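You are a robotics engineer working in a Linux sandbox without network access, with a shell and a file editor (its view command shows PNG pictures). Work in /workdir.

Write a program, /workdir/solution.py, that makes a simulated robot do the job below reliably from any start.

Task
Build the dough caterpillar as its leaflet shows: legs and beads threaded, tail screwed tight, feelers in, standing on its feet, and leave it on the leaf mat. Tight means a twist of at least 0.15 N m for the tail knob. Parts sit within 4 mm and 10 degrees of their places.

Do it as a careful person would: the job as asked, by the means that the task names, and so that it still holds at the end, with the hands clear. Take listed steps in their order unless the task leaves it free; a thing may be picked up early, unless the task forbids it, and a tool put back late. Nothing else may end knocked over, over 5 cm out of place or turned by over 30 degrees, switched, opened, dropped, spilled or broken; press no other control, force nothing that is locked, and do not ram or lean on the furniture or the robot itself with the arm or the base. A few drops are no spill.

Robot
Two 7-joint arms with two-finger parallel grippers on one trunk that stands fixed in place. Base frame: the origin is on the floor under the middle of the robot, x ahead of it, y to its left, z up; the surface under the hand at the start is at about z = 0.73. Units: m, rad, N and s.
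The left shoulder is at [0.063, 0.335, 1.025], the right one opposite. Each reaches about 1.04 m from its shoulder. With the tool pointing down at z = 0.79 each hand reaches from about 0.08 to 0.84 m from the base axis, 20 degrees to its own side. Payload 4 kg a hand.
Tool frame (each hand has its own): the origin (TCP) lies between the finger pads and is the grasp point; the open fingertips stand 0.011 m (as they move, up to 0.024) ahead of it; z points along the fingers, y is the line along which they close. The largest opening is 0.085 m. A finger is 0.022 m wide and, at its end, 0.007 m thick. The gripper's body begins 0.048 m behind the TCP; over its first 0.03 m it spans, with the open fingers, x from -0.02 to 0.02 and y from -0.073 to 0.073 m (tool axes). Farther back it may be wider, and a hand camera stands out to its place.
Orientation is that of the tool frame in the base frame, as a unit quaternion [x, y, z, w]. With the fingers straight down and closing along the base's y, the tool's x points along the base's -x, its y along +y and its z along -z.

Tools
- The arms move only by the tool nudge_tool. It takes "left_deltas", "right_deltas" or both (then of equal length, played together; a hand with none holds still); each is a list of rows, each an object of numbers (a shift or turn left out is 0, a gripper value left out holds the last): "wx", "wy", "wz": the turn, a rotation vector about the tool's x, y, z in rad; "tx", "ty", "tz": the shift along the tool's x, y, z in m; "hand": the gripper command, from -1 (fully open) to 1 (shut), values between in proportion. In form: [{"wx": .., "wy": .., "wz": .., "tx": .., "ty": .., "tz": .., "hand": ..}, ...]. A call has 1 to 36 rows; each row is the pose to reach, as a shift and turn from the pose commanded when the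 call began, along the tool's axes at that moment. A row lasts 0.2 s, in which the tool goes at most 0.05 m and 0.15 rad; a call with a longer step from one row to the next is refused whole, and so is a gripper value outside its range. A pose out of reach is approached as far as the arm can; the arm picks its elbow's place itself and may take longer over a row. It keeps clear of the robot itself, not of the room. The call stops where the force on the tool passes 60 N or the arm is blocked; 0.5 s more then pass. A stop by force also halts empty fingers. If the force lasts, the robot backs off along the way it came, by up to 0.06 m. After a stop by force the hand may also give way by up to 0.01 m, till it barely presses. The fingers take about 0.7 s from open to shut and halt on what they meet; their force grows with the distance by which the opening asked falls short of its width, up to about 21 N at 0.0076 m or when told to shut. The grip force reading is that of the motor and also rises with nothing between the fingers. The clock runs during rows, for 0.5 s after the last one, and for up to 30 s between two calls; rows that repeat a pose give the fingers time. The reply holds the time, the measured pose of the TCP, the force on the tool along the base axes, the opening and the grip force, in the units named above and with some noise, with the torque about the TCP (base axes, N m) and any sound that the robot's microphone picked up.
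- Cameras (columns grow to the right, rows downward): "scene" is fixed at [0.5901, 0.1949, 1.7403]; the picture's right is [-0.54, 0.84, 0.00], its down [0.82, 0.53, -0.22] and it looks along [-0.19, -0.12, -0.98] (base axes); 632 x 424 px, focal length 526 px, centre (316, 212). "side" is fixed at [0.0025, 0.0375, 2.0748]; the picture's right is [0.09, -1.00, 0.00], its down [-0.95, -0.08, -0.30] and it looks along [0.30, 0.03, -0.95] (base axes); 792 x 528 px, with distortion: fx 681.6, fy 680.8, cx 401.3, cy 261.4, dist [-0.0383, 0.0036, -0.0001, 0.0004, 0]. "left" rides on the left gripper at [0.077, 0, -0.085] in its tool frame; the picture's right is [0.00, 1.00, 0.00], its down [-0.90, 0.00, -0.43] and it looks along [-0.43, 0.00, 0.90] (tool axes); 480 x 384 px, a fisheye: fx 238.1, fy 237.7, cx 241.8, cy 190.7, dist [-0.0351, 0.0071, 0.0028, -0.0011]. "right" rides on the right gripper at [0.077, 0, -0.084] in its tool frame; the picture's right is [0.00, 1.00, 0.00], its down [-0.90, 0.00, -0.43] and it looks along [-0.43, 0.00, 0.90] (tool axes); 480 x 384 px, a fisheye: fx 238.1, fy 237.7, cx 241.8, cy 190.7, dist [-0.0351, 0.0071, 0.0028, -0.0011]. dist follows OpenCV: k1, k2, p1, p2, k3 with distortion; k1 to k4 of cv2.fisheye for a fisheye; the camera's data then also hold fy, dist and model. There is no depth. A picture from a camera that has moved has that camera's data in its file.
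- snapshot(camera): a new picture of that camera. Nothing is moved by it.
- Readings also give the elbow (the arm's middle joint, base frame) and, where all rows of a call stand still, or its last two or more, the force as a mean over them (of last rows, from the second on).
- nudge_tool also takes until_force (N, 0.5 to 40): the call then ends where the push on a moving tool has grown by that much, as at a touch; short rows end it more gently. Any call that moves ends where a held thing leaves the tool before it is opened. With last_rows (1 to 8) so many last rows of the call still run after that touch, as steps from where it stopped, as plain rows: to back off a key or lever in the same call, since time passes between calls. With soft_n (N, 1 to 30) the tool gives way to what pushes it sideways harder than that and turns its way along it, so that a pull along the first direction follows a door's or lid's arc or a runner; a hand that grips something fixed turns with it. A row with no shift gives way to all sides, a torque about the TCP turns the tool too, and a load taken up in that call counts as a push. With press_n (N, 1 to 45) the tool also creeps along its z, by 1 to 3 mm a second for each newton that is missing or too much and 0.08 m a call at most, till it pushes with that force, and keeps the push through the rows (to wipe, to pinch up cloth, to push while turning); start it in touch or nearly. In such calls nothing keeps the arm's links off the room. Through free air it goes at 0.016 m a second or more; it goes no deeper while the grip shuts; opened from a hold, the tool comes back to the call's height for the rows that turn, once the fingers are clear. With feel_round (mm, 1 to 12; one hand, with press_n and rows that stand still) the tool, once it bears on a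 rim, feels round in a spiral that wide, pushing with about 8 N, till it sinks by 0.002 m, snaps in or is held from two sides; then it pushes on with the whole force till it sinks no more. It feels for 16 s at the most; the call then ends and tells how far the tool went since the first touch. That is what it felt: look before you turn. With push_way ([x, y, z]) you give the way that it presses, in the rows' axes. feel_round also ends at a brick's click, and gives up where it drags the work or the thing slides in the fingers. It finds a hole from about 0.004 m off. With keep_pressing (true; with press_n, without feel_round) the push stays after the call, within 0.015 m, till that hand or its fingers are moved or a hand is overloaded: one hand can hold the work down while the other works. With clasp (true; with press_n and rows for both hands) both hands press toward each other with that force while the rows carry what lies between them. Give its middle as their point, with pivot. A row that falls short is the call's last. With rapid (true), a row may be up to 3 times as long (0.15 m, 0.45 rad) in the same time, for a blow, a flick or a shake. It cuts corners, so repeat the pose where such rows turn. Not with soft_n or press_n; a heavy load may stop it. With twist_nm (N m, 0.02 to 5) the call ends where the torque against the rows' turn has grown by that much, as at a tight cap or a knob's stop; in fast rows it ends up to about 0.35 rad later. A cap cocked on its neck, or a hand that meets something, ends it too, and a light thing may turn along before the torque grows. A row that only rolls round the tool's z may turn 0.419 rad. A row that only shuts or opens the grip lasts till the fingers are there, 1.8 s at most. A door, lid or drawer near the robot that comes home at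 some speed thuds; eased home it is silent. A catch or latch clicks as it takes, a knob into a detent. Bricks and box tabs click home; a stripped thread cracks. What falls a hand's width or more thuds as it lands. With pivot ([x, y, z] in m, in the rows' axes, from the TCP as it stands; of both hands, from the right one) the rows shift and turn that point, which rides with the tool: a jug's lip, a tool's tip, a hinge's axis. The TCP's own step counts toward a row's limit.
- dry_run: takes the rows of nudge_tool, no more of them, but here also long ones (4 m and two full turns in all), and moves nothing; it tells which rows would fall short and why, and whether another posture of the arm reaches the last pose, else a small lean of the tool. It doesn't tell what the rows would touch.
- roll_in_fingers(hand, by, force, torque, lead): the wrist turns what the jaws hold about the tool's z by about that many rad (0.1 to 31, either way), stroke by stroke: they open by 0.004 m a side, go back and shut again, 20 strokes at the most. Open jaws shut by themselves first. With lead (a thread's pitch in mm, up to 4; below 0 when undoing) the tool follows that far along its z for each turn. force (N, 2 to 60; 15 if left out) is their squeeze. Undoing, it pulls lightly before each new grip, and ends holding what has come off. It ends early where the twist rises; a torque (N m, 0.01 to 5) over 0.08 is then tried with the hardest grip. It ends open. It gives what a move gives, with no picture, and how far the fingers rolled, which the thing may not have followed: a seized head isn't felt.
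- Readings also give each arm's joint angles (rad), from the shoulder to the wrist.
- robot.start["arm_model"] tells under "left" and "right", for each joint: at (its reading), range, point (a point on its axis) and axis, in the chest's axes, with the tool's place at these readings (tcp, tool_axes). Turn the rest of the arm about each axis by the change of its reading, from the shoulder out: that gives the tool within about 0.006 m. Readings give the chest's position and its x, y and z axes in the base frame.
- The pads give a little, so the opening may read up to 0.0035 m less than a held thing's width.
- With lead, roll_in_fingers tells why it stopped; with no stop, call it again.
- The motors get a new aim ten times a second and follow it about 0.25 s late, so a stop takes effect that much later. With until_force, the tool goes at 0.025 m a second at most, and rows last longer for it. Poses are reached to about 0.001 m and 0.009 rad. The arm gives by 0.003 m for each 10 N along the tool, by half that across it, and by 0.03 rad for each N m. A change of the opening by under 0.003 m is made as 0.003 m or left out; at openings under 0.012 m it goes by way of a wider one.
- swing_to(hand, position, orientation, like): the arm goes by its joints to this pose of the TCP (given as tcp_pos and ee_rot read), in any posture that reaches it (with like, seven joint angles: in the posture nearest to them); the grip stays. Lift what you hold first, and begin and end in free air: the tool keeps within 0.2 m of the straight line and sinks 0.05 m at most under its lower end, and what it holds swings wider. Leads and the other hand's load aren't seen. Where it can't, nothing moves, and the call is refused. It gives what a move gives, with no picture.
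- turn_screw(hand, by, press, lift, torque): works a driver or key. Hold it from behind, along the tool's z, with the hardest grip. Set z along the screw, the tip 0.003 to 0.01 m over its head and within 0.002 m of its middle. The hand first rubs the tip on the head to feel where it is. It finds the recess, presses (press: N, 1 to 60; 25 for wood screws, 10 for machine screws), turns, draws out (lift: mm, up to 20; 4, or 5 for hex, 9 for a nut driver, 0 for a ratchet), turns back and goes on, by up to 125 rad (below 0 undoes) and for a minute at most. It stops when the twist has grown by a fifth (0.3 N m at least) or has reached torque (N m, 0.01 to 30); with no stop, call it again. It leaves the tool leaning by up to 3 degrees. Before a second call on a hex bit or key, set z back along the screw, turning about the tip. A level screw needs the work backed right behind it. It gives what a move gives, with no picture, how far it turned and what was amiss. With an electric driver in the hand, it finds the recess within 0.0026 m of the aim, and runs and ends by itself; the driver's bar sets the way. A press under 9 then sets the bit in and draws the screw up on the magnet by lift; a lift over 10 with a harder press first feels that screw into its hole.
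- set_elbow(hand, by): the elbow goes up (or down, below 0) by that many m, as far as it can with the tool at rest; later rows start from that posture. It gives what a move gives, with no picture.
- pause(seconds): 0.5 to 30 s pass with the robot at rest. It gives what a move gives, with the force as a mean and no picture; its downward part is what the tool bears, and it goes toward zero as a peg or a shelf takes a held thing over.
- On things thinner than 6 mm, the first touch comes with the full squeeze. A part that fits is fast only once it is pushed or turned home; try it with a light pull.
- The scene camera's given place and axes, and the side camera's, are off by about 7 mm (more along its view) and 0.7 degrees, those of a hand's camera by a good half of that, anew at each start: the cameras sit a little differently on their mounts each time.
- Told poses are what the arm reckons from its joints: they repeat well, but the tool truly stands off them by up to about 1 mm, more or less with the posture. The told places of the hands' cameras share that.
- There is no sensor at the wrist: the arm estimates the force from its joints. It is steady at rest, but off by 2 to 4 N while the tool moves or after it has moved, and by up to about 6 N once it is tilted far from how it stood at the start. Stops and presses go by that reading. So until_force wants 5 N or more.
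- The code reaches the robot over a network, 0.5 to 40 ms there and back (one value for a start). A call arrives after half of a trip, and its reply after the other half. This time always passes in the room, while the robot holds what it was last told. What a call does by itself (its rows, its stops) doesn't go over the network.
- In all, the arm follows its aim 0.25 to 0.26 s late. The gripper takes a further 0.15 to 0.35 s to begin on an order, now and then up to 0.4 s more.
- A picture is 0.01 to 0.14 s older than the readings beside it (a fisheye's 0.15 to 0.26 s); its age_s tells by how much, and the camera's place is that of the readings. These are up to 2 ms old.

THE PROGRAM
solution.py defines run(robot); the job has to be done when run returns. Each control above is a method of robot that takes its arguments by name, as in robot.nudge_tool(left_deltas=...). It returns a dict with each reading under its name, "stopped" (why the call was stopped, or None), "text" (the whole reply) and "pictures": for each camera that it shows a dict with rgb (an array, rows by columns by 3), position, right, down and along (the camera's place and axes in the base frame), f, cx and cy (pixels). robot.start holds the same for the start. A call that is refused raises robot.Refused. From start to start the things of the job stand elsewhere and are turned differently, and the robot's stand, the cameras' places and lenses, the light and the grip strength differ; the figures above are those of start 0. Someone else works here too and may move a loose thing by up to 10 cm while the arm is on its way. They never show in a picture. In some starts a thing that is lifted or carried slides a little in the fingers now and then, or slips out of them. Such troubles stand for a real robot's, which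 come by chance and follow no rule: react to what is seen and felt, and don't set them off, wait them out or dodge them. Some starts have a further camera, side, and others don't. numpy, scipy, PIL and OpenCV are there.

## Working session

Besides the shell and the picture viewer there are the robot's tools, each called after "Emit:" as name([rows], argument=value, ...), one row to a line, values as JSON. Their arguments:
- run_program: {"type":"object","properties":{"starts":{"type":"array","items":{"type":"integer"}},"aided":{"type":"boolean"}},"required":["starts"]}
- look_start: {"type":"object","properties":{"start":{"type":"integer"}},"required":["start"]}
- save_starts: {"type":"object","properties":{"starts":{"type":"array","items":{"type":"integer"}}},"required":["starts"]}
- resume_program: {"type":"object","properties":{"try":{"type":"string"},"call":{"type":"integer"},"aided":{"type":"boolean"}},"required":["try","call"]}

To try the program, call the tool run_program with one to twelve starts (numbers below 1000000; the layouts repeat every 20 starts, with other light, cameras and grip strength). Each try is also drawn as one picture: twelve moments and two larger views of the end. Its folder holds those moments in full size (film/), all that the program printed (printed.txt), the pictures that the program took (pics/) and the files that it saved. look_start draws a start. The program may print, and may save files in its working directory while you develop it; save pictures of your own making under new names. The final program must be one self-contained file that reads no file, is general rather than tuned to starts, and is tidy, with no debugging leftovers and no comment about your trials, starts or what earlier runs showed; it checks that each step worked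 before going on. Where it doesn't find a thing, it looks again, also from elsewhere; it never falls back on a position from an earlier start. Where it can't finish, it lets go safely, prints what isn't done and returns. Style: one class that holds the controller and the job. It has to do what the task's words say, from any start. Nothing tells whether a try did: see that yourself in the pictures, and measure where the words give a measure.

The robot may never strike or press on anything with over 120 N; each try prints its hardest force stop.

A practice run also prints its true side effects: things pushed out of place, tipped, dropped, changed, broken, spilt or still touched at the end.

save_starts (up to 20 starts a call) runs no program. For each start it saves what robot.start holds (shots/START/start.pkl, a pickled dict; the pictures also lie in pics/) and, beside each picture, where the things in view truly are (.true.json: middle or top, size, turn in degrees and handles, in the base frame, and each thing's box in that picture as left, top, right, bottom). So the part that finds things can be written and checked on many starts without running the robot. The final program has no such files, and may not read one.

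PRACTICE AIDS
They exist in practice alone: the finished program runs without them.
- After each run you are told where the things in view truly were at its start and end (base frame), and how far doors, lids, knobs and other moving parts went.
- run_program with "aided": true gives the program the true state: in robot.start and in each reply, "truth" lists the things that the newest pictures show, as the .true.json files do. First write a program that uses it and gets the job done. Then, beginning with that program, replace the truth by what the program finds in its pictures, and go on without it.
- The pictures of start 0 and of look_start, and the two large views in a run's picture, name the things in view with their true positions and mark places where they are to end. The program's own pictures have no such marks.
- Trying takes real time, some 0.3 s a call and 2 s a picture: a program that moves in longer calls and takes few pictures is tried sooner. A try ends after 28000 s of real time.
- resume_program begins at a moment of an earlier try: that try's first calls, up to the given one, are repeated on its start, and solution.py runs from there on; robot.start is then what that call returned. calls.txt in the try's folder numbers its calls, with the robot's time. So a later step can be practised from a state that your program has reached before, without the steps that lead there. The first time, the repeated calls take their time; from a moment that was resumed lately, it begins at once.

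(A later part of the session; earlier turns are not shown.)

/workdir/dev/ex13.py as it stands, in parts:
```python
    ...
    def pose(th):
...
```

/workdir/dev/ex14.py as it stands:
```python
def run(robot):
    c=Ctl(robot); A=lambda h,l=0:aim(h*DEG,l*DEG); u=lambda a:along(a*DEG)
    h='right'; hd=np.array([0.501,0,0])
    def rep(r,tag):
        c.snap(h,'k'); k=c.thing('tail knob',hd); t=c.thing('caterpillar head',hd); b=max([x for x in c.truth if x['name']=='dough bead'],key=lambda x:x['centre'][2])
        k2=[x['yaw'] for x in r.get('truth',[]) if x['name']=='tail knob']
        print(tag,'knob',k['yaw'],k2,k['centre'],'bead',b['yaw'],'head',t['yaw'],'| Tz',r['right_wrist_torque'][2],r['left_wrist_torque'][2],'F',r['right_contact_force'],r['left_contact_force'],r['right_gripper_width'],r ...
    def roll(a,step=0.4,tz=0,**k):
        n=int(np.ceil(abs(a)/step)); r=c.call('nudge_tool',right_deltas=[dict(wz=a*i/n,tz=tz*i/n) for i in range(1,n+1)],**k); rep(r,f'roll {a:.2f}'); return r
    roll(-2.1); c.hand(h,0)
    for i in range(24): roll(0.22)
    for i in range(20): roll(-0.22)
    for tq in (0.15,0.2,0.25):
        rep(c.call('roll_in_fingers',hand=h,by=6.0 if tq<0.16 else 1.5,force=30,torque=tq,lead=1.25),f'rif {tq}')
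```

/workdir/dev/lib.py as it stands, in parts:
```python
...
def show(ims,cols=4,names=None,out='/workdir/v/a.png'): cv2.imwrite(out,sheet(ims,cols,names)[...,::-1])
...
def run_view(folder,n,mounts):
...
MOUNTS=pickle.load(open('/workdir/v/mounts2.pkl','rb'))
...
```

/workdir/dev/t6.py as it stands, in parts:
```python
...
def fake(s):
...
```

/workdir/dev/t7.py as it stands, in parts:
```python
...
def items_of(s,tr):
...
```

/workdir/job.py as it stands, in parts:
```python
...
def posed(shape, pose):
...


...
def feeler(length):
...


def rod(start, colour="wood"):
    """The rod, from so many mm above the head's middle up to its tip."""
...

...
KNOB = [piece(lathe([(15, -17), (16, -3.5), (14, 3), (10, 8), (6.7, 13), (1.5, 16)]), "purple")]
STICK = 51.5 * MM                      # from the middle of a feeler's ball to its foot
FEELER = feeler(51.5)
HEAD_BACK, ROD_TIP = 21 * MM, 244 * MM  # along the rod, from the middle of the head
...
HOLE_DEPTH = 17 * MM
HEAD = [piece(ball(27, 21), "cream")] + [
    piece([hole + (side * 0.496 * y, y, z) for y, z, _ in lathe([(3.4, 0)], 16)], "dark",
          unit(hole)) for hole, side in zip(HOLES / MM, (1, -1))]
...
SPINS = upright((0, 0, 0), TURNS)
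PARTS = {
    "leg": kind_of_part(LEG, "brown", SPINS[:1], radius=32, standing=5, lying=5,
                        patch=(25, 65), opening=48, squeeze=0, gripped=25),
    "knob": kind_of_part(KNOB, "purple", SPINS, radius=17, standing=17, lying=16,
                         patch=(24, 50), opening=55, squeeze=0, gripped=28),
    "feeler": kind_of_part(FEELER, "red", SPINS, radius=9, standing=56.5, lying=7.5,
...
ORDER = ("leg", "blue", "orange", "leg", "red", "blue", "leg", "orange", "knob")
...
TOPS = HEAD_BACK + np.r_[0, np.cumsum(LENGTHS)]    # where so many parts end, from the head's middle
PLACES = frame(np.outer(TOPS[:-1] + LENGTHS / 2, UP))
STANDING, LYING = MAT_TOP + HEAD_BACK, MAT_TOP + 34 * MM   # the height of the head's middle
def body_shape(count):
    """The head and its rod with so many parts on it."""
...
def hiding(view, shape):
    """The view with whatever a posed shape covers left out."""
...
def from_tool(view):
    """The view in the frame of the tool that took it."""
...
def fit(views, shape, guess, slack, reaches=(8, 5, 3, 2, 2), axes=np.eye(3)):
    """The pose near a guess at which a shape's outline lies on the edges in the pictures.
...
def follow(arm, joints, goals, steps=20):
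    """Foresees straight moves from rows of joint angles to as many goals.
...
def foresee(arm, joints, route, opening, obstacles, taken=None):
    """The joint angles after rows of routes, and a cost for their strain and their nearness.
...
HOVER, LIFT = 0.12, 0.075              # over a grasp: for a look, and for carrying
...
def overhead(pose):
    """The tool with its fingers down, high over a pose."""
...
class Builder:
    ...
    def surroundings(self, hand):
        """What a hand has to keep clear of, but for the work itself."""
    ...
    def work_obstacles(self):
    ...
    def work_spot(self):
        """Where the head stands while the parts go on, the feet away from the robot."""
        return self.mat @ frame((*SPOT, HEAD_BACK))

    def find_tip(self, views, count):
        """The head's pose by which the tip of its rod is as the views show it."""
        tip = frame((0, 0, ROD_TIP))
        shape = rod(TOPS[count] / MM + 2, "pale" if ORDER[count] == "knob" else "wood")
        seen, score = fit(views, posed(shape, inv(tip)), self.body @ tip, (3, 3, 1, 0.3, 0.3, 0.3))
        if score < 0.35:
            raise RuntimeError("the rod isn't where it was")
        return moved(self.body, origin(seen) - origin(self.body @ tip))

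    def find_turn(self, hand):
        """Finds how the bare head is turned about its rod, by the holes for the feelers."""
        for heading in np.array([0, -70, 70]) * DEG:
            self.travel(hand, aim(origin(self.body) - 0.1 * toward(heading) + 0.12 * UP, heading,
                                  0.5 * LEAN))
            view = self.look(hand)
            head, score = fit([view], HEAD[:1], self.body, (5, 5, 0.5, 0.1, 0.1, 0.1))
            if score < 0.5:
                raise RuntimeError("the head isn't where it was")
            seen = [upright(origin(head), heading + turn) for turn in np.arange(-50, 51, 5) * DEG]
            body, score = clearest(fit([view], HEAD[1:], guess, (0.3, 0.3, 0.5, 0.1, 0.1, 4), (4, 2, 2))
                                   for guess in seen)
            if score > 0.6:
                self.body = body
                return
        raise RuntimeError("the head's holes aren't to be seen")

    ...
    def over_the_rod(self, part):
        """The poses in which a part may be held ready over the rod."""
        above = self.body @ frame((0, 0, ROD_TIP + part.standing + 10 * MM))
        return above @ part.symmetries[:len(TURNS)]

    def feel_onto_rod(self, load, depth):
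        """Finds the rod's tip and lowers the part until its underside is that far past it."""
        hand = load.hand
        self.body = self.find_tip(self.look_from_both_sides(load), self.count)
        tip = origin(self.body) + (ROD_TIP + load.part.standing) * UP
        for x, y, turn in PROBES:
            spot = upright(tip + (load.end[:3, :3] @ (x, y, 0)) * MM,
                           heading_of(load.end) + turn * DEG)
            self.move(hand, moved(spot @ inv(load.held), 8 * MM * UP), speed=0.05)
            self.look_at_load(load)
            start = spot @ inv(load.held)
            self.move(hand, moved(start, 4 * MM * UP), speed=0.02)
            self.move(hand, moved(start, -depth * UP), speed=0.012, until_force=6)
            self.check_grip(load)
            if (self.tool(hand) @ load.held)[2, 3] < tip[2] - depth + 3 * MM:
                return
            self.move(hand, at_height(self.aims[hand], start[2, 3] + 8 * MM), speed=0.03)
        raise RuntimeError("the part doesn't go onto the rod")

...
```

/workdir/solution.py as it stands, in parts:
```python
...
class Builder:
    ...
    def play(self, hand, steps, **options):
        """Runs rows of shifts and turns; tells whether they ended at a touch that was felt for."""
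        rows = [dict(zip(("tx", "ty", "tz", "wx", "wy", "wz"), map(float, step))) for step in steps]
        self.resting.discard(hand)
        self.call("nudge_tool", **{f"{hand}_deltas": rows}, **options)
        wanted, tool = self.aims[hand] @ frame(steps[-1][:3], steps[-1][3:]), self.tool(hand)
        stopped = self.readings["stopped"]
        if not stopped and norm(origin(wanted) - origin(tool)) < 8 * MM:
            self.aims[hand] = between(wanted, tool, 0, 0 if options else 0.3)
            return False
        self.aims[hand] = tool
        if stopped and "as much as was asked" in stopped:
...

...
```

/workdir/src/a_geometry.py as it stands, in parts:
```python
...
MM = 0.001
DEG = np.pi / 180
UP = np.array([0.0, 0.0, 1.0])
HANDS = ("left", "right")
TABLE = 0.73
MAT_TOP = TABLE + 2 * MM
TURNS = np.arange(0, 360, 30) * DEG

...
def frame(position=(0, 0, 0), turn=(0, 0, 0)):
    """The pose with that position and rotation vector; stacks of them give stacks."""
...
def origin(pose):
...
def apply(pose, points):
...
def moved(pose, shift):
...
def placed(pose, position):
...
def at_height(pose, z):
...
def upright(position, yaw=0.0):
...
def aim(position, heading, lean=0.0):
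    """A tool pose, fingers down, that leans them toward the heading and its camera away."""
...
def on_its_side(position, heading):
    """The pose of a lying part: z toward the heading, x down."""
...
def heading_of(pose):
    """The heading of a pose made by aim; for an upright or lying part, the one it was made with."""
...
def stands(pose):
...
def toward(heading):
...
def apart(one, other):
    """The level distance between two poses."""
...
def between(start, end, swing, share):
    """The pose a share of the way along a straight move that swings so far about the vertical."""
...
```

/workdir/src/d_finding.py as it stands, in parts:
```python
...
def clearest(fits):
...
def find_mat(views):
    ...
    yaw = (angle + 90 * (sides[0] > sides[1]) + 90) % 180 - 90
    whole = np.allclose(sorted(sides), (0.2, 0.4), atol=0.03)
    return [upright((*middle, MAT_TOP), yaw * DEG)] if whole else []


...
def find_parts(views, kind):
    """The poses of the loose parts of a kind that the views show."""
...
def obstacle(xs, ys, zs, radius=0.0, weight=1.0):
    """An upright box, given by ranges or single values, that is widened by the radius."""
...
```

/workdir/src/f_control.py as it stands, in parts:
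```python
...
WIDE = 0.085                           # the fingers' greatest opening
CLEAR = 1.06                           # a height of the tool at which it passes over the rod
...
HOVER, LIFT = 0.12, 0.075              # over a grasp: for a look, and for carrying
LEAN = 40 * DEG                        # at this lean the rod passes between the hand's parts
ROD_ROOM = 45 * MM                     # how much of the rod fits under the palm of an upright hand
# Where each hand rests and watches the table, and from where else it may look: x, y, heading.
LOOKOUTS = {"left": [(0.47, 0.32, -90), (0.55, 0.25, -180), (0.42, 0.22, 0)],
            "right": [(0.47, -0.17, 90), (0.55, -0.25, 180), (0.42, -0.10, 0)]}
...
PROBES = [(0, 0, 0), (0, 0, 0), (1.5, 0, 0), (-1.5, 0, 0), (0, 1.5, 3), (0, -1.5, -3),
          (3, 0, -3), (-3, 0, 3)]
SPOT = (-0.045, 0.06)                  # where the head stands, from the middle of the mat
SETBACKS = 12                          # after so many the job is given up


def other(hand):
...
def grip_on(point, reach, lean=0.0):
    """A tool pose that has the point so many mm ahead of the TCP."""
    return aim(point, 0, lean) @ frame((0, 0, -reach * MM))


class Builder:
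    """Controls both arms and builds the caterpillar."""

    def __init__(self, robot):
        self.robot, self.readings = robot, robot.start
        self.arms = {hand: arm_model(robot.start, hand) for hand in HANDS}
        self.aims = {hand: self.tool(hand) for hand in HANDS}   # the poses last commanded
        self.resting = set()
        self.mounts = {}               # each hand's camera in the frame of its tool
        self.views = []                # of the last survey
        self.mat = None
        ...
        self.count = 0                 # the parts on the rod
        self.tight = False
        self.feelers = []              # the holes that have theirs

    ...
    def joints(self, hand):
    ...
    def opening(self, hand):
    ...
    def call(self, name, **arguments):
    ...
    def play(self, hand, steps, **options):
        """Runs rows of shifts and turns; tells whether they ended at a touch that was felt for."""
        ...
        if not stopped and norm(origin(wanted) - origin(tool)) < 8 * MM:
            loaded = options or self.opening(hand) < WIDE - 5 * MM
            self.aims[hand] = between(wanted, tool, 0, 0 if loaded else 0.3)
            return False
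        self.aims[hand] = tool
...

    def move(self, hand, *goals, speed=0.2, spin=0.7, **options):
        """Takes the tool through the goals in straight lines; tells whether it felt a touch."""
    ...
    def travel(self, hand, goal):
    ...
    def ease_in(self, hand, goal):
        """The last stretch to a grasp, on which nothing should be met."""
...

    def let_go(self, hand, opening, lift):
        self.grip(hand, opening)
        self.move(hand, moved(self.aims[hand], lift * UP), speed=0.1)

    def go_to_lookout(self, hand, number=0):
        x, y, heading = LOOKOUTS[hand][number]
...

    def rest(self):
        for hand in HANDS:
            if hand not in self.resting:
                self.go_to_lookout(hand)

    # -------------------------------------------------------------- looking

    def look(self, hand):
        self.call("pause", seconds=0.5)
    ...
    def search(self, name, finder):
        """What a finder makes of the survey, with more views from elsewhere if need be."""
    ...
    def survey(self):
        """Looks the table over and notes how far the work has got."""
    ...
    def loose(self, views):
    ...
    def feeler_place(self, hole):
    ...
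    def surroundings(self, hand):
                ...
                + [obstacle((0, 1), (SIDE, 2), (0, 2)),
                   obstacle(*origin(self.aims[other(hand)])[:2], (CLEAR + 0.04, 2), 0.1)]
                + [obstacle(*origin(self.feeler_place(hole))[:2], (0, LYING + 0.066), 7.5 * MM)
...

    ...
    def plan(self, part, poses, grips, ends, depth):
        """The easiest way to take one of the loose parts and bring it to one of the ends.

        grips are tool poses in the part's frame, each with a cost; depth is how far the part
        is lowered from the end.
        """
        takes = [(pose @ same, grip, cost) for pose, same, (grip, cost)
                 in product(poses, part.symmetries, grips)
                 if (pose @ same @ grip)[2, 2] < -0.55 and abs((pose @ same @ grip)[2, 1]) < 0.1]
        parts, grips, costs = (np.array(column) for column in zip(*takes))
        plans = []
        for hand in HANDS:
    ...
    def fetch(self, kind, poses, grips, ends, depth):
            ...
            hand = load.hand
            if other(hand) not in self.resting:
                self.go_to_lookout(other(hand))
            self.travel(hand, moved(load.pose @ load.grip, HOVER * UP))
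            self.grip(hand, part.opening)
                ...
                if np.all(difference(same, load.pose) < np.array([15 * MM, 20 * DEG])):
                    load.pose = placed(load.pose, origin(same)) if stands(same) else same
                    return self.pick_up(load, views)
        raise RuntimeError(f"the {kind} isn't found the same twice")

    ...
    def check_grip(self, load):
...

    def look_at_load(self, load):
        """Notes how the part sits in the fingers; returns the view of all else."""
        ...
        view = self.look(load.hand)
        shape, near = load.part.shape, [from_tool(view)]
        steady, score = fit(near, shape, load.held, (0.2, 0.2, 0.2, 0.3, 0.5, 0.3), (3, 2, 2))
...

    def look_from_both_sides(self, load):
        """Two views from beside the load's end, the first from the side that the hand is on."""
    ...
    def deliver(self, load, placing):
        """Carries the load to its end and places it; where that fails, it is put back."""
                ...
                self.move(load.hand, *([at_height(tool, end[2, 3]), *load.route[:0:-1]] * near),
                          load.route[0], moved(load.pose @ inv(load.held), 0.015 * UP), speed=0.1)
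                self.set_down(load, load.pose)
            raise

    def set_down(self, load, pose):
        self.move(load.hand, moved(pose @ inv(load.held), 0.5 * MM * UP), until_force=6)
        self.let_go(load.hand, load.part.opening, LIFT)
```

```bash
cd /workdir && python3 - <<'EOF'
import re
p='src/f_control.py'; s=open(p).read()
def rep(a,b,cnt=1):
    global s
    assert s.count(a)>=1,a
    s=s.replace(a,b)
rep('''ROD_ROOM = 45 * MM                     # how much of the rod fits under the palm of an upright hand
''','''ROD_ROOM = 45 * MM                     # how much of the rod fits under the palm of an upright hand
EASY = 3.0                             # the most that a plan may cost before its part is moved first
''')
rep('''SPOT = (-0.045, 0.06)                  # where the head stands, from the middle of the mat
SETBACKS = 12                          # after so many the job is given up
''','''# From the middle of the mat: where the head stands, and where a part is put in between.
WORK_SPOT, FREE_SPOT = (-0.045, 0.06), (0.03, -0.14)
PITCH = 1.25 * MM                      # of the tail's thread
THREAD, FREE_RUN = 41.0, 33.0          # how far the knob turns in all, and surely freely
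TWIST = 0.21                           # N m, to which it is tightened
ATTEMPTS = 36                          # steps and setbacks after which the job is given up
''')
rep('''        self.resting = set()
''','''        self.resting = set()
        self.holder = None             # the hand that holds the head
''')
rep('''        self.tight = False
''','''        self.turned = 0.0              # how far the knob is screwed on
        self.tight = False
''')
rep('''            loaded = options or self.opening(hand) < WIDE - 5 * MM
            self.aims[hand] = between(wanted, tool, 0, 0 if loaded else 0.3)
''','''            self.aims[hand] = between(wanted, tool, 0, 0 if options else 0.3)
''')
rep('''    def let_go(self, hand, opening, lift):
        self.grip(hand, opening)
        self.move(hand, moved(self.aims[hand], lift * UP), speed=0.1)

''','')
rep('''    def rest(self):
        for hand in HANDS:
            if hand not in self.resting:
                self.go_to_lookout(hand)
''','''    def rest(self):
        """Lets go and takes the hands straight up and away, the higher one first."""
        for hand in sorted(set(HANDS) - self.resting, key=lambda hand: -self.tool(hand)[2, 3]):
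            self.grip(hand, min(self.opening(hand) + 0.018, WIDE))
            self.move(hand, at_height(self.aims[hand], CLEAR), speed=0.12)
            self.go_to_lookout(hand)
        self.holder = None
''')
rep('''                   obstacle(*origin(self.aims[other(hand)])[:2], (CLEAR + 0.04, 2), 0.1)]''',
    '''                   obstacle(*LOOKOUTS[other(hand)][0][:2], (CLEAR + 0.04, 2), 0.1)]''')
rep('''        for hand in HANDS:
            arm, around, grasps''','''        for hand in [other(self.holder)] if self.holder else HANDS:
            arm, around, grasps''')
rep('''            if other(hand) not in self.resting:
                self.go_to_lookout(other(hand))
''','''            if not self.holder and other(hand) not in self.resting:
                self.go_to_lookout(other(hand))
''')
rep('''                    load.pose = placed(load.pose, origin(same)) if stands(same) else same
''','''                    load.pose = same
''')
rep('''    def look_at_load(self, load):''','''    def look_at_load(self, load, shape=None):''')
rep('''        shape, near = load.part.shape, [from_tool(view)]''','''        shape, near = shape or load.part.shape, [from_tool(view)]''')
rep('''        self.move(load.hand, moved(pose @ inv(load.held), 0.5 * MM * UP), until_force=6)
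        self.let_go(load.hand, load.part.opening, LIFT)
''','''        end = pose @ inv(load.held)
        self.move(load.hand, at_height(end, self.aims[load.hand][2, 3]), moved(end, 0.012 * UP),
                  speed=0.1)
        self.move(load.hand, moved(end, 0.5 * MM * UP), until_force=6)

    def find_loose(self, kind):
        return self.search(f"loose {kind}", lambda views: find_parts(self.loose(views), kind))

    def free_spot(self, kind):
        return self.mat @ frame((*FREE_SPOT, PARTS[kind].standing))

    def put_by(self, kind, poses, grips):
        """Stands a part on the free spot, from where it is easy to take."""
        ends = moved(self.free_spot(kind), LIFT * UP) @ PARTS[kind].symmetries[:len(TURNS)]

        def stand(load):
            self.look_at_load(load)
            self.set_down(load, moved(load.end, -LIFT * UP))

        self.deliver(self.fetch(kind, poses, grips, ends, LIFT), stand)
''')
rep('''                          load.route[0], moved(load.pose @ inv(load.held), 0.015 * UP), speed=0.1)
''','''                          load.route[0], speed=0.1)
''')
open(p,'w').write(s)
EOF
cat > src/g_job.py <<'EOF'

    # -------------------------------------------------------------- the standing rod

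    def work_spot(self):
        """Where the head stands while the parts go on, the feet away from the robot."""
        return self.mat @ frame((*WORK_SPOT, HEAD_BACK))

    def tail_place(self):
        """The knob's pose on the rod, as far as it is screwed on."""
        return moved(PLACES[-1], (THREAD - self.turned) * PITCH / (2 * np.pi) * UP)

    def find_top(self, views):
        """Corrects the head's place by the tip of its rod, or by the knob on it."""
        if self.count == len(ORDER):
            top, shape = self.tail_place(), KNOB
        else:
            colour = "pale" if ORDER[self.count] == "knob" else "wood"
            top = frame((0, 0, ROD_TIP))
            shape = posed(rod(TOPS[self.count] / MM + 2, colour), inv(top))
        seen, score = fit(views, shape, self.body @ top, (3, 3, 1, 0.3, 0.3, 0.3))
        if score < 0.35:
            raise RuntimeError("the rod isn't where it was")
        self.body = moved(self.body, origin(seen) - origin(self.body @ top))

    def find_turn(self, hand):
        """Finds how the bare head is turned about its rod, by the holes for the feelers."""
        for heading in np.array([0, -70, 70]) * DEG:
            eye = origin(self.body) - 0.1 * toward(heading) + 0.12 * UP
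            self.travel(hand, aim(eye, heading, 0.5 * LEAN))
            view = self.look(hand)
            head, score = fit([view], HEAD[:1], self.body, (5, 5, 0.5, 0.1, 0.1, 0.1))
            if score < 0.5:
                raise RuntimeError("the head isn't where it was")
            guesses = upright(origin(head), heading + np.arange(-50, 51, 5) * DEG)
            body, score = clearest(fit([view], HEAD[1:], guess, (0.3, 0.3, 0.5, 0.1, 0.1, 4),
                                       (4, 2, 2)) for guess in guesses)
            if score > 0.6:
                self.body = body
                return
        raise RuntimeError("the head's holes aren't to be seen")

    def take_top(self, hand):
        """Grips the rod, or the knob on it, from above. Returns the grip."""
        if self.count == len(ORDER):
            grip, width = self.tail_place() @ KNOB_GRIP, 32 * MM
        else:
            grip, width = aim(max(ROD_TIP - 0.025, TOPS[self.count] + 0.026) * UP, 0), 8 * MM
        over, views = moved(grip, 0.06 * UP), []
        for side in (0.05, -0.05):
            self.travel(hand, self.body @ over @ frame((0, side, 0)))
            self.grip(hand, width + 0.03)
            views.append(self.look(hand))
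        self.find_top(views)
        self.move(hand, self.body @ over)
        self.ease_in(hand, self.body @ grip)
        self.close_on(hand, width, "top of the rod")
        return grip

    def close_on(self, hand, width, name):
        self.grip(hand, max(width - 0.01, 0))
        if abs(self.opening(hand) - width) > 3.5 * MM:
            raise RuntimeError(f"the fingers missed the {name}")

    def shift_work(self, hand, grip, goal):
        """Brings the gripped work to another place on the mat, just clear of it."""
        start, end = self.aims[hand], at_height(goal @ grip, self.aims[hand][2, 3])
        self.move(hand, moved(start, 4 * MM * UP), speed=0.02)
        self.move(hand, moved(end, 4 * MM * UP), speed=0.04, spin=0.4)
        self.move(hand, end, speed=0.01)
        self.body = goal

    def set_head(self):
        """Stands the head on the work spot, squarely."""
        if not self.count:
            self.find_turn("right")
        self.shift_work("right", self.take_top("right"), self.work_spot())
        self.squared = True

    # -------------------------------------------------------------- legs and beads

    def over_the_rod(self, part):
        """The poses in which a part may be held ready over the rod."""
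        above = self.body @ frame((0, 0, ROD_TIP + part.standing + 10 * MM))
        return above @ part.symmetries[:len(TURNS)]

    def feel_onto_rod(self, load, depth):
        """Finds the rod's tip and lowers the part until its underside is that far past it."""
        hand = load.hand
        self.find_top(self.look_from_both_sides(load))
        tip = origin(self.body) + (ROD_TIP + load.part.standing) * UP
        for x, y, turn in PROBES:
            spot = upright(tip + np.array([x, y, 0]) * MM, heading_of(load.end) + turn * DEG)
            self.move(hand, moved(spot @ inv(load.held), 8 * MM * UP), speed=0.05)
            self.look_at_load(load)
            start = spot @ inv(load.held)
            self.move(hand, moved(start, 4 * MM * UP), speed=0.02)
            self.move(hand, moved(start, -depth * UP), speed=0.012, until_force=6)
            self.check_grip(load)
            if (self.tool(hand) @ load.held)[2, 3] < tip[2] - depth + 3 * MM:
                return
            self.move(hand, at_height(self.aims[hand], start[2, 3] + 8 * MM), speed=0.03)
        raise RuntimeError("the part doesn't go onto the rod")

    def thread(self):
        """Threads the next leg or bead and takes it down to the one before."""
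        kind, place = ORDER[self.count], (self.body @ PLACES[self.count])[2, 3]
        part, poses = PARTS[kind], self.find_loose(kind)
        leaning, straight = LEG_GRIPS if kind == "leg" else BEAD_GRIPS
        high_up = PLACES[self.count][2, 3] + straight[0][2, 3] > ROD_TIP - ROD_ROOM
        grips, ends = leaning + straight * bool(high_up), self.over_the_rod(part)
        depth = ends[0, 2, 3] - place
        if (all(apart(pose, self.free_spot(kind)) > 0.03 for pose in poses)
                and self.plan(part, poses, grips, ends, depth).cost > EASY):
            return self.put_by(kind, poses, leaning + straight)

        def lower(load):
            hand = load.hand
            self.feel_onto_rod(load, 28 * MM)
            for _ in range(3):
                rest = (self.aims[hand] @ load.held)[2, 3] - place - 1.5 * MM
                if rest > 3 * MM:
                    self.move(hand, moved(self.aims[hand], -rest * UP), until_force=8)

        self.deliver(self.fetch(kind, poses, grips, ends, depth), lower)

    # -------------------------------------------------------------- the tail

    def hold_head(self, hand):
        grip = grip_on((0, 0, 2 * MM), 8, 50 * DEG)
        self.travel(hand, self.body @ grip @ frame((0, 0, -0.12)))
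        self.body, score = fit([self.look(hand)], body_shape(self.count), self.body,
                               (2, 2, 0.5, 0.1, 0.1, 1))
        if score < 0.45:
            raise RuntimeError("the head isn't where it was")
        self.move(hand, self.body @ grip @ frame((0, 0, -0.04)), speed=0.1)
        self.ease_in(hand, self.body @ grip)
        self.close_on(hand, 50 * MM, "head")
        self.holder = hand

    def roll(self, hand, angle, sink=0.0):
        """Turns the tool about its own axis."""
        shares = np.linspace(0, 1, int(abs(angle) / 0.4) + 2)[1:]
        self.play(hand, np.outer(shares, (0, 0, sink, 0, 0, angle)))

    def run_knob_down(self, hand):
        """Screws the gripped knob on in long strokes, for as far as it surely runs freely."""
        while self.turned < FREE_RUN - 0.1:
            angle = np.clip(self.joints(hand)[0, 6] + 2.2, 0, min(4.9, FREE_RUN - self.turned))
            self.roll(hand, angle, angle * PITCH / (2 * np.pi))
            self.turned += angle
            self.grip(hand, 0.042)
            self.roll(hand, self.joints(hand)[0, 6] - 2.3)
            self.close_on(hand, 32 * MM, "knob")

    def tighten_knob(self, hand):
        """Rolls the knob on until it has twice in a row held against the twist."""
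        centred, held = self.aims[hand], 0
        for _ in range(8):
            self.call("roll_in_fingers", hand=hand, by=10, force=15, torque=TWIST, lead=PITCH / MM)
            text, tool = self.readings["text"], self.tool(hand)
            if "hold nothing" in text:
                raise RuntimeError("the fingers lost the knob")
            held = held + 1 if "rose to the torque" in text else 0
            self.aims[hand] = tool
            height = max(tool[2, 3], (self.body @ PLACES[-1] @ KNOB_GRIP)[2, 3])
            self.move(hand, aim(origin(at_height(centred, height)), heading_of(tool)), speed=0.02)
            if held == 2:
                self.turned, self.tight = THREAD, True
                return
        raise RuntimeError("the knob doesn't get tight")

    def screw_tail(self):
        """The left hand holds the head while the right one screws the knob on."""
        if self.count == len(ORDER):
            self.hold_head("left")
            self.take_top("right")
        else:
            poses = self.find_loose("knob")
            if not stands(poses[0]) or (inv(self.mat) @ poses[0])[1, 3] > -0.1:
                return self.put_by("knob", poses, [KNOB_GRIP] + RIGHTING_GRIPS)
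            self.hold_head("left")
            load = self.fetch("knob", poses, [KNOB_GRIP], self.over_the_rod(PARTS["knob"]), 0.025)
            self.deliver(load, lambda load: self.feel_onto_rod(load, 7 * MM))
        self.run_knob_down("right")
        self.tighten_knob("right")

    def lay_down(self):
        """Tips the caterpillar onto its feet by the knob, and slides it to the middle of the mat."""
        hand = "right"
        self.shift_work(hand, self.take_top(hand),
                        self.mat @ upright((0, WORK_SPOT[1], HEAD_BACK), -np.pi / 2))
        pinch, path = PLACES[-1, 2, 3] - 4.5 * MM, []
        for tilt in np.linspace(0, np.pi / 2, 31):
            # It rolls over the rim of the head, then on the head itself, then on the first feet.
            cos, sin = np.cos(tilt), np.sin(tilt)
            height = 21 * cos + 17 * sin if tilt < 39 * DEG else max(27, 34 * sin - 21 * cos)
            head = np.array([22 * tilt, 0, height - 21]) * MM
            path.append(self.body @ grip_on(head + (pinch * sin, 0, pinch * cos), 17,
                                            -min(tilt, np.pi / 4)))
        self.move(hand, *path, speed=0.08, spin=0.3)
        lying = self.mat @ on_its_side((0, (TOPS[-1] - HEAD_BACK) / 2, LYING - MAT_TOP), -np.pi / 2)
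        slide = origin(lying) - origin(self.body @ frame(head))
        self.move(hand, moved(self.aims[hand], slide), speed=0.04)
        self.body = lying

    # -------------------------------------------------------------- the feelers

    def find_holes(self, views):
        """Corrects the lying head's place by close views of its holes."""
        shown = [each for hole in self.feelers for each in posed(FEELER, self.feeler_place(hole))]
        views = [hiding(view, shown) for view in views]
        body, score = fit(views, body_shape(2), self.body, (3, 3, 0.5, 0.1, 0.1, 1))
        self.body, clear = fit(views, HEAD[1:], body, (1, 1, 0.3, 0.1, 0.1, 1), (4, 3, 2, 2))
        if min(score, clear) < 0.35:
            raise RuntimeError("the head's holes aren't where they were")

    def add_feeler(self):
        """Puts a feeler into a free hole, the nearer one first."""
        hole = min({0, 1} - set(self.feelers), key=lambda hole: self.feeler_place(hole)[0, 3])

        def insert(load):
            hand = load.hand
            self.find_holes(self.look_from_both_sides(load))
            place = placed(load.end, origin(self.feeler_place(hole)))
            for x, y, _ in PROBES:
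                ready = moved(place, np.array([x, y, 5]) * MM + HOLE_DEPTH * UP)
                self.move(hand, ready @ inv(load.held), speed=0.05)
                self.look_at_load(load)
                self.move(hand, ready @ inv(load.held), speed=0.02)
                self.move(hand, moved(self.aims[hand], -12 * MM * UP), speed=0.01, until_force=5)
                self.look_at_load(load, feeler(42))
                foot = frame((0, 0, -STICK))
                off = origin(self.tool(hand) @ load.held @ foot) - origin(place @ foot)
                if norm(off[:2]) < 2.5 * MM and off[2] < HOLE_DEPTH - 4 * MM:
                    self.move(hand, moved(self.aims[hand], -off[2] * UP), speed=0.01, until_force=5)
                    return
                self.move(hand, moved(self.aims[hand], 0.014 * UP), speed=0.03)
            raise RuntimeError("the feeler doesn't go into its hole")

        ends = moved(self.feeler_place(hole), 2 * HOLE_DEPTH * UP) @ SPINS[::6]
        load = self.fetch("feeler", self.find_loose("feeler"), FEELER_GRIPS, ends, 2 * HOLE_DEPTH)
        self.deliver(load, insert)

    # -------------------------------------------------------------- the job

    def on_the_mat(self):
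        ends = apply(inv(self.mat) @ self.body, np.outer((0, TOPS[-1] - 0.01), UP))
        return (abs(ends[:, :2]) < np.subtract(MAT, 0.06) / 2).all()

    def steps_left(self):
        """What is still to be done, in order, each with the method that does it."""
        upright_yet = self.body is None or stands(self.body)
        steps = [(upright_yet and not (self.squared or self.tight), "setting up the head",
                  self.set_head),
                 (self.count < len(ORDER) - 1, "threading the legs and beads", self.thread),
                 (not self.tight, "screwing the tail tight", self.screw_tail),
                 (upright_yet, "standing it on its feet on the mat", self.lay_down),
                 (len(self.feelers) < 2, "putting in the feelers", self.add_feeler)]
        return [(name, step) for due, name, step in steps if due]

    def build(self):
        for _ in range(ATTEMPTS):
            try:
                self.survey()
                if not self.steps_left():
                    print("The caterpillar is built and stands on the mat.")
                    return
                self.steps_left()[0][1]()
            except RuntimeError as setback:
                print(f"Setback: {setback}.")
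        try:
            self.rest()
        except RuntimeError as setback:
            print(f"Setback: {setback}.")
        print("Not done:", ", ".join(name for name, _ in self.steps_left()))
EOF
cat > src/z_run.py <<'EOF'


def run(robot):
    Builder(robot).build()
EOF
python3 - <<'EOF'
p='/workdir/src/f_control.py'; s=open(p).read()
def rep(a,b):
    global s
    assert s.count(a)==1,a
    s=s.replace(a,b)
rep('''    return aim(point, 0, lean) @ frame((0, 0, -reach * MM))

''','''    return aim(point, 0, lean) @ frame((0, 0, -reach * MM))


# Tool poses in a part's frame. Legs and beads have leaning grips and straight ones.
LEG_GRIPS = ([aim((-12 * MM, 0, 20.3 * MM), 0, LEAN)],
             [aim((-7.5 * MM, 0, 19.5 * MM), heading) for heading in (0, np.pi)])
BEAD_GRIPS = [grip_on((0, 0, 0), 12, LEAN)], [grip_on((0, 0, 0), 12)]
KNOB_GRIP = grip_on((0, 0, 0), 13)
RIGHTING_GRIPS = [grip_on((0, 0, -4 * MM), 17.5, lean * DEG) for lean in (45, -45)]
FEELER_GRIPS = [grip_on((0, 0, 0), 13.5), aim((0, 0, 0), 0, 45 * DEG) @ frame((0.0064, 0, -0.0193))]

''')
rep('''        grips are tool poses in the part's frame, each with a cost; depth is how far the part
        is lowered from the end.
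        """
        takes = [(pose @ same, grip, cost) for pose, same, (grip, cost)
                 in product(poses, part.symmetries, grips)
                 if (pose @ same @ grip)[2, 2] < -0.55 and abs((pose @ same @ grip)[2, 1]) < 0.1]
        parts, grips, costs = (np.array(column) for column in zip(*takes))
''','''        depth is how far the part is then lowered. A grasp has to come from above and close
        level, and a straight grip is liked better than a leaning one.
        """
        takes = [(pose @ same, grip) for pose, same, grip in product(poses, part.symmetries, grips)
                 if (pose @ same @ grip)[2, 2] < -0.55 and abs((pose @ same @ grip)[2, 1]) < 0.1]
        parts, grips = (np.array(column) for column in zip(*takes))
        costs = 2 * (1 + grips[:, 2, 2])
''')
open(p,'w').write(s)
p='/workdir/src/a_geometry.py'; s=open(p).read()
rep('''MAT_TOP = TABLE + 2 * MM
''','''MAT, MAT_TOP = (0.2, 0.4), TABLE + 2 * MM
''')
open(p,'w').write(s)
p='/workdir/src/d_finding.py'; s=open(p).read()
rep('sorted(sides), (0.2, 0.4),','sorted(sides), MAT,')
open(p,'w').write(s)
EOF
cat > dev/t8.py <<'EOF'
exec(open('dev/t7.py').read().split("if __name__=='__main__':\n  for s in range(20):\n    b,tr=fake(s); b.body=b.work_spot(); items")[0])
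class Stop(Exception): pass
for s in range(int(sys.argv[1]),int(sys.argv[2])):
    b,tr=fake(s); b.body=b.work_spot(); items=items_of(s,tr)
    job.find_obstacles=lambda v:[obstacle(*c[:2],(0,TABLE+PARTS[k].standing+PARTS[k].lying),PARTS[k].radius) for k,p,c in items]
    out=[]; t0=time.time()
    def fetch(kind,poses,grips,ends,depth):
        b.p=b.plan(PARTS[kind],poses,grips,ends,depth); b.kind=kind; raise Stop
    b.fetch=fetch; b.find_loose=lambda kind:[p for k,p,c in items if k==kind]; b.hold_head=lambda h:setattr(b,'holder',h)
    while len(b.feelers)<2:
        try: (b.thread if b.count<8 else b.screw_tail if b.count<9 else b.add_feeler)()
        except Stop: pass
        b.holder=None
        p=b.p; items[:]=[it for it in items if apart(it[1],p.pose)>1e-4]
        staged=apart(p.end,b.free_spot(b.kind))<1e-3
        if staged: P=moved(p.end,-LIFT*UP); items.append([b.kind,P,origin(P)+(0.01*(b.kind=='leg'),0,0)])
        elif b.count<9:
            b.count+=1
            if b.count==9: b.body=b.mat@on_its_side((0,0.122,0.034),-np.pi/2)
        else: b.feelers.append(min({0,1}-set(b.feelers),key=lambda h:b.feeler_place(h)[0,3]))
        out.append(f"{'*' if staged else ''}{b.kind[0].upper()}{p.hand[0]}{'/' if p.grip[2,2]>-.95 else '|'}{'H' if p.route[0][2,3]>1 else ''}{p.cost:.1f}")
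    print(s,' '.join(out),round(time.time()-t0),flush=True)
EOF
(python3 dev/t8.py 0 10 > /tmp/a.txt 2>&1 &) ; python3 dev/t8.py 10 20 > /tmp/b.txt 2>&1; sleep 20; cat /tmp/a.txt /tmp/b.txt
```

```text
0 *Lr|1.3 Lr/H4.2 Bl/1.7 Or/1.6 *Lr|2.9 Lr/H4.2 Rr/1.5 Br/1.5 *Ll/H68.1 Lr|1.0 Ol|0.9 Kr|1.3 Fl|0.7 Fl|1.6 30
1 Lr/2.9 Bl/1.6 Or/1.6 *Lr|1.6 Lr/1.8 Rr/1.5 Br/1.6 Ll|1.1 Ol|1.0 Kr|1.1 Fl|0.8 Fl|1.8 31
2 Lr/2.3 Bl/1.6 Or/1.6 *Lr|1.2 Lr/1.8 Rr/1.5 Br/1.5 *Ll|H73.0 Lr|1.0 Ol|0.9 Kr|1.6 Fl|0.7 Fl|1.7 30
3 *Lr|1.3 Lr/1.9 Br/1.6 Or/1.6 *Lr|1.4 Lr/1.8 Rr/1.6 Bl/1.6 Ll|1.2 Ol|0.9 Kr|1.1 Fl|0.7 Fl|1.7 29
4 *Lr|1.1 Lr/1.9 Bl/1.6 Or/1.6 Lr/1.9 Rr/1.9 Br/1.5 Ll|1.4 Ol|0.9 Kr|1.0 Fl|0.8 Fl|1.7 29
5 Lr/1.9 Bl/1.6 Or/1.7 *Lr|1.3 Lr/1.8 Rr/1.6 Br/1.5 Ll|1.3 Ol|0.9 Kr|1.1 Fl|0.7 Fl|1.6 26
6 Lr/2.0 Bl/1.6 Or/1.7 *Lr|1.8 Lr/1.8 Rr/1.6 Br/1.5 *Ll/H64.4 Lr|1.0 Ol|0.9 Kr|1.0 Fl|0.7 Fl|1.6 28
7 Lr/2.0 Bl/1.7 Or/1.5 *Lr|0.9 Lr/1.8 Rr/1.6 Br/1.5 Ll|1.6 Ol|0.9 Kr|1.1 Fl|0.7 Fl|1.6 28
8 Lr/1.9 Bl/1.6 Ol/1.7 *Lr|0.9 Lr/1.8 Rr/1.6 Br/1.5 Ll|1.1 Or|1.1 Kr|1.6 Fl|0.7 Fl|1.6 27
9 *Lr|1.1 Lr/4.9 Bl/1.6 Or/1.7 Lr/H5.6 Rr/1.5 Br/1.5 Ll|2.1 Ol|0.9 Kr|1.8 Fl|0.7 Fl|1.6 25
10 Lr/2.0 Bl/1.5 Or/1.7 *Lr|1.7 Lr/1.8 Rr/1.6 Br/1.5 *Ll/H65.0 Lr|1.0 Ol|0.9 Kr|1.0 Fl|0.7 Fl|1.6 30
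11 Lr/2.7 Bl/1.6 Or/1.6 *Lr|1.1 Lr/2.5 Rr/1.5 Br/1.5 Ll|2.2 Ol|0.9 Kr|1.0 Fl|0.7 Fl|1.6 30
12 *Lr|1.3 Lr/H4.7 Bl/1.6 Ol/1.6 *Lr|2.5 Lr/H4.6 Rr/1.5 Br/1.5 Ll|1.4 Or|1.1 Kr|1.0 Fl|0.7 Fl|1.6 30
13 Lr/2.0 Bl/1.5 Or/1.6 Ll/2.3 Rr/1.5 Br/1.4 *Ll|H69.1 Lr|1.0 Ol|0.9 Kr|1.1 Fl|0.7 Fl|1.7 29
14 Lr/2.2 Bl/1.6 Ol/1.7 Ll/H2.8 Rr/1.5 Br/1.5 Lr|2.1 Or|1.1 Kr|2.8 Fl|0.7 Fl|1.6 29
15 *Lr|1.3 Lr/1.9 Bl/1.6 Or/1.6 Lr/1.9 Rr/1.6 Br/1.5 Ll|1.2 Ol|0.9 Kr|1.3 Fl|0.7 Fl|1.6 27
16 Lr/1.9 Bl/1.6 Or/1.7 *Lr|2.2 Lr/1.8 Rr/1.6 Br/1.5 Ll|1.6 Ol|0.9 Kr|1.0 Fl|0.7 Fl|1.6 27
17 Lr/2.0 Bl/1.7 Or/1.6 *Lr|1.5 Lr/1.8 Rr/1.5 Br/1.6 Ll|1.2 Ol|0.9 Kr|10.8 Fl|0.7 Fl|1.6 28
18 Lr/2.0 Br/1.6 Or/1.6 *Lr|3.0 Lr/1.8 Rr/1.6 Bl/1.6 Ll|1.5 Ol|0.9 Kr|2.1 Fl|0.7 Fl|1.6 26
19 Lr/1.9 Bl/1.5 Or/1.6 *Lr|4.4 Lr/1.9 Rr/1.5 Br/1.5 Ll|1.5 Ol|0.9 Kr|1.0 Fl/7.3 Fl/58.9 25
```

```bash
cd /workdir && cat > dev/t9.py <<'EOF'
exec(open('dev/t7.py').read().split("if __name__=='__main__':\n  for s in range(20):\n    b,tr=fake(s); b.body=b.work_spot(); items")[0])
class Stop(Exception): pass
def explain(b,p,depth):
    arm=b.arms[p.hand]; G=p.pose@p.grip; around=b.surroundings(p.hand); ev=around+b.work_obstacles(); over=p.end@p.grip
    q=b.joints(p.hand); out=f'    {p.hand} part {origin(p.pose)[:2].round(3)} grasp heading {heading_of(G)/DEG:.0f} end heading {heading_of(over)/DEG:.0f} cost {p.cost:.1f}:'
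    for name,route,op,obs in (('reach',[overhead(G),moved(G,HOVER*UP),G],p.part.opening,ev),('carry',p.route,p.part.gripped,ev),('lower',[over,moved(over,-depth*UP)],p.part.gripped,around)):
        route=[r[None] for r in route]; q2,base=foresee(arm,q,route,op,[],p.pose[None]); qq=q; st=0
        for r in route: m=follow(arm,qq,r); qq=m.joints; st=max(st,m.strain[0])
        out+=f'\n       {name} base {base[0]:.1f} strain {st:.2f} q {qq[0].round(1)}'
        for o in obs:
            c=foresee(arm,q,route,op,[o],p.pose[None])[1][0]-base[0]
            if c>0.15: out+=f' [{o.low[:2].round(2)} z{o.high[2]:.2f} r{o.radius:.3f}: {c:.1f} gap {15*(1-np.sqrt(c/3/o.weight)):.0f}]'
        q=q2
    print(out)
for s in map(int,sys.argv[1:]):
    b,tr=fake(s); b.body=b.work_spot(); items=items_of(s,tr)
    job.find_obstacles=lambda v:[obstacle(*c[:2],(0,TABLE+PARTS[k].standing+PARTS[k].lying),PARTS[k].radius) for k,p,c in items]
    out=[]; t0=time.time(); plan0=b.plan
    def plan(part,poses,grips,ends,depth):
        p=plan0(part,poses,grips,ends,depth)
        if p.cost>3 and (b.count not in (0,3) or apart(p.pose,b.free_spot('leg'))<0.01 or apart(p.end,b.free_spot('leg'))<0.01): print(s,'count',b.count); explain(b,p,depth)
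        return p
    b.plan=plan
    def fetch(kind,poses,grips,ends,depth):
        b.p=b.plan(PARTS[kind],poses,grips,ends,depth); b.kind=kind; raise Stop
    b.fetch=fetch; b.find_loose=lambda kind:[p for k,p,c in items if k==kind]; b.hold_head=lambda h:setattr(b,'holder',h)
    while len(b.feelers)<2:
        try: (b.thread if b.count<8 else b.screw_tail if b.count<9 else b.add_feeler)()
        except Stop: pass
        b.holder=None
        p=b.p; items[:]=[it for it in items if apart(it[1],p.pose)>1e-4]
        staged=moved(p.end,0*UP)[2,3]<0.85 and b.count<9
        if staged: P=moved(p.end,-LIFT*UP); items.append([b.kind,P,origin(P)+(0.01*(b.kind=='leg'),0,0)])
        elif b.count<9:
            b.count+=1
            if b.count==9: b.body=b.mat@on_its_side((0,0.122,0.034),-np.pi/2)
        else: b.feelers.append(min({0,1}-set(b.feelers),key=lambda h:b.feeler_place(h)[0,3]))
        out.append(f"{'*' if staged else ''}{b.kind[0].upper()}{p.hand[0]}{'/' if p.grip[2,2]>-.95 else '|'}{'H' if p.route[0][2,3]>1 else ''}{p.cost:.1f}")
    print(s,' '.join(out),round(time.time()-t0),flush=True)
EOF
(python3 dev/t9.py 0 9 > /tmp/a.txt 2>&1 &) ; python3 dev/t9.py 17 19 > /tmp/b.txt 2>&1; sleep 12; cat /tmp/a.txt /tmp/b.txt
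```

```text
0 count 0
    right part [ 0.565 -0.1  ] grasp heading -0 end heading -0 cost 4.2:
       reach base 0.8 strain 0.14 q [ 0.6  0.8 -0.   2.1  2.3  0.6  0.3] [[ 0.38 -0.12] z0.77 r0.023: 1.6 gap 4]
       carry base 0.5 strain 0.17 q [ 0.8  0.3 -0.1  1.8  0.8  0.7  1.7]
       lower base 0.3 strain 0.00 q [1.2 0.8 0.1 1.7 1.2 0.6 1. ]
0 count 3
    right part [ 0.565 -0.1  ] grasp heading -0 end heading -0 cost 4.2:
       reach base 0.8 strain 0.14 q [ 0.6  0.8 -0.   2.1  2.3  0.6  0.3] [[ 0.38 -0.12] z0.77 r0.023: 1.6 gap 4]
       carry base 0.5 strain 0.17 q [ 0.8  0.3 -0.1  1.8  0.8  0.7  1.7]
       lower base 0.3 strain 0.00 q [1.1 0.7 0.  1.7 1.1 0.7 1.2]
0 count 6
    left part [0.376 0.315] grasp heading -172 end heading -0 cost 4.2:
       reach base 0.6 strain 0.15 q [ 0.1  0.6  0.1  2.3 -0.3  0.3  0.1]
       carry base 1.9 strain 0.56 q [ 0.3  0.2  0.   1.7 -0.   1.3  2.9]
       lower base 1.3 strain 0.53 q [ 0.5  0.5 -0.   1.5  0.   1.2  2.6]
0 count 6
    left part [0.376 0.315] grasp heading -172 end heading -0 cost 68.1:
       reach base 0.5 strain 0.00 q [ 0.1  1.   0.3  1.6 -0.3  1.3  0.1] [[0.44 0.28] z0.77 r0.023: 5.8 gap -6]
       carry base 4.6 strain 0.95 q [ 0.8  0.7 -0.2  2.   1.7  0.6  0.7] [[0.44 0.28] z0.77 r0.023: 0.4 gap 10] [[ 0.47 -0.17] z2.00 r0.100: 21.7 gap -25] [[0.49 0.1 ] z0.94 r0.040: 23.1 gap -27] [[0.49 0.1 ] z1.00 r0.015: 3.7 gap -2]
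       lower base 0.2 strain 0.00 q [ 0.9  1.  -0.2  1.6  1.5  0.7  0.9] [[ 0.47 -0.17] z2.00 r0.100: 7.3 gap -8]
0 *Lr|1.3 Lr/H4.2 Bl/1.7 Or/1.6 *Lr|2.9 Lr/H4.2 Rr/1.5 Br/1.5 *Ll/H68.1 Lr|1.0 Ol|0.9 Kr|1.3 Fl|0.7 Fl|1.6 32
9 count 3
    right part [ 0.565 -0.1  ] grasp heading -0 end heading -0 cost 5.6:
       reach base 0.8 strain 0.14 q [ 0.6  0.8 -0.   2.1  2.3  0.6  0.3] [[ 0.38 -0.09] z0.77 r0.023: 2.9 gap 0]
       carry base 0.5 strain 0.18 q [ 0.8  0.3 -0.1  1.8  0.8  0.7  1.7] [[ 0.38 -0.09] z0.77 r0.023: 0.2 gap 11]
       lower base 0.3 strain 0.00 q [1.1 0.7 0.  1.7 1.1 0.7 1.2]
9 *Lr|1.1 Lr/4.9 Bl/1.6 Or/1.7 Lr/H5.6 Rr/1.5 Br/1.5 Ll|2.1 Ol|0.9 Kr|1.8 Fl|0.7 Fl|1.6 30
17 count 8
    right part [ 0.693 -0.203] grasp heading 34 end heading 90 cost 10.8:
       reach base 4.7 strain 1.01 q [ 0.4  1.1  0.5  1.  -0.5  1.1 -2.5] [[ 0.66 -0.26] z0.79 r0.000: 1.2 gap -40] [[ 0.71 -0.26] z0.86 r0.000: 1.2 gap -39]
       carry base 0.5 strain 0.00 q [ 0.7  0.7  0.4  0.8 -0.2  1.6 -2. ] [[ 0.66 -0.26] z0.79 r0.000: 1.8 gap -51] [[ 0.71 -0.26] z0.86 r0.000: 1.2 gap -39]
       lower base 0.1 strain 0.00 q [ 0.9  0.8  0.4  0.8 -0.2  1.6 -2.2]
17 Lr/2.0 Bl/1.7 Or/1.6 *Lr|1.5 Lr/1.8 Rr/1.5 Br/1.6 Ll|1.2 Ol|0.9 Kr|10.8 Fl|0.7 Fl|1.6 29
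19 count 3
    right part [ 0.308 -0.209] grasp heading -155 end heading 180 cost 4.4:
       reach base 2.3 strain 0.65 q [ 0.5  0.6  0.   2.4 -0.2  0.1  0.2]
       carry base 1.9 strain 0.64 q [ 0.6  0.6  0.3  1.9 -0.2  0.7 -0.2]
       lower base 0.2 strain 0.00 q [ 0.6  0.9  0.3  1.5 -0.3  0.8 -0.2]
19 count 9
    left part [0.702 0.271] grasp heading 59 end heading 0 cost 7.3:
       reach base 2.4 strain 0.65 q [0.6 1.  0.2 1.3 0.8 0.9 1.1] [[ 0.66 -0.26] z0.79 r0.000: 0.5 gap -22] [[ 0.71 -0.26] z0.86 r0.000: 0.9 gap -32]
       carry base 0.4 strain 0.24 q [0.3 0.6 0.  2.1 2.6 0.4 0.3] [[ 0.66 -0.26] z0.79 r0.000: 0.4 gap -18] [[ 0.71 -0.26] z0.86 r0.000: 0.9 gap -32]
       lower base 1.2 strain 0.50 q [ 0.6  0.6 -0.   2.4  2.4  0.7  0.1]
19 count 9
    left part [0.727 0.312] grasp heading -1 end heading 0 cost 58.9:
       reach base 7.9 strain 1.35 q [-0.4  0.9 -0.6  1.9 -0.6 -0.6 -2.2] [[ 0.66 -0.26] z0.79 r0.000: 0.5 gap -22] [[ 0.71 -0.26] z0.86 r0.000: 0.6 gap -25] [[0.   0.49] z2.00 r0.000: 21.7 gap -25]
       carry base 0.2 strain 0.00 q [-0.2  0.7 -0.6  2.1 -0.9 -0.6 -2.3] [[ 0.66 -0.26] z0.79 r0.000: 0.4 gap -18] [[ 0.71 -0.26] z0.86 r0.000: 0.6 gap -23] [[0.   0.49] z2.00 r0.000: 21.6 gap -25]
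       lower base 0.3 strain 0.19 q [ 0.1  0.8 -0.7  2.3 -0.9 -1.  -2.6] [[0.52 0.16] z0.83 r0.007: 4.5 gap -3]
19 Lr/1.9 Bl/1.5 Or/1.6 *Lr|4.4 Lr/1.9 Rr/1.5 Br/1.5 Ll|1.5 Ol|0.9 Kr|1.0 Fl/7.3 Fl/58.9 31
```

```bash
cd /workdir && cat > /tmp/t10.py <<'EOF'
exec(open('dev/t6.py').read().split("if __name__")[0])
for s in range(20):
    b,tr=fake(s)
    g=lambda n:[t for t in tr if n in t['name']]
    l=g('leaflet')[0]; print(s,'leaflet',l['centre'],l['size'],l['yaw'],'knob',g('knob')[0]['centre'][:2],'feelers',[t['centre'][:2] for t in tr if t['name']=='feeler'])
ims=[]
for s in (1,2,3,4):
    for n in (0,1):
        v,_=run_view(f'019_start{s}',n,MOUNTS[s]); ims.append(v.raw)
show(ims,4)
EOF
python3 /tmp/t10.py
```

```text
0 leaflet [0.756, 0.077, 0.863] [0.42, 0.193, 0.265] -89.0 knob [0.619, -0.203] feelers [[0.559, 0.361], [0.571, 0.314]]Traceback (most recent call last):
  File "/tmp/t10.py", line 5, in <module>
    l=g('leaflet')[0]; print(s,'leaflet',l['centre'],l['size'],l['yaw'],'knob',g('knob')[0]['centre'][:2],'feelers',[t['centre'][:2] for t in tr if t['name']=='feeler'])
      ~~~~~~~~~~~~^^^
IndexError: list index out of range
```

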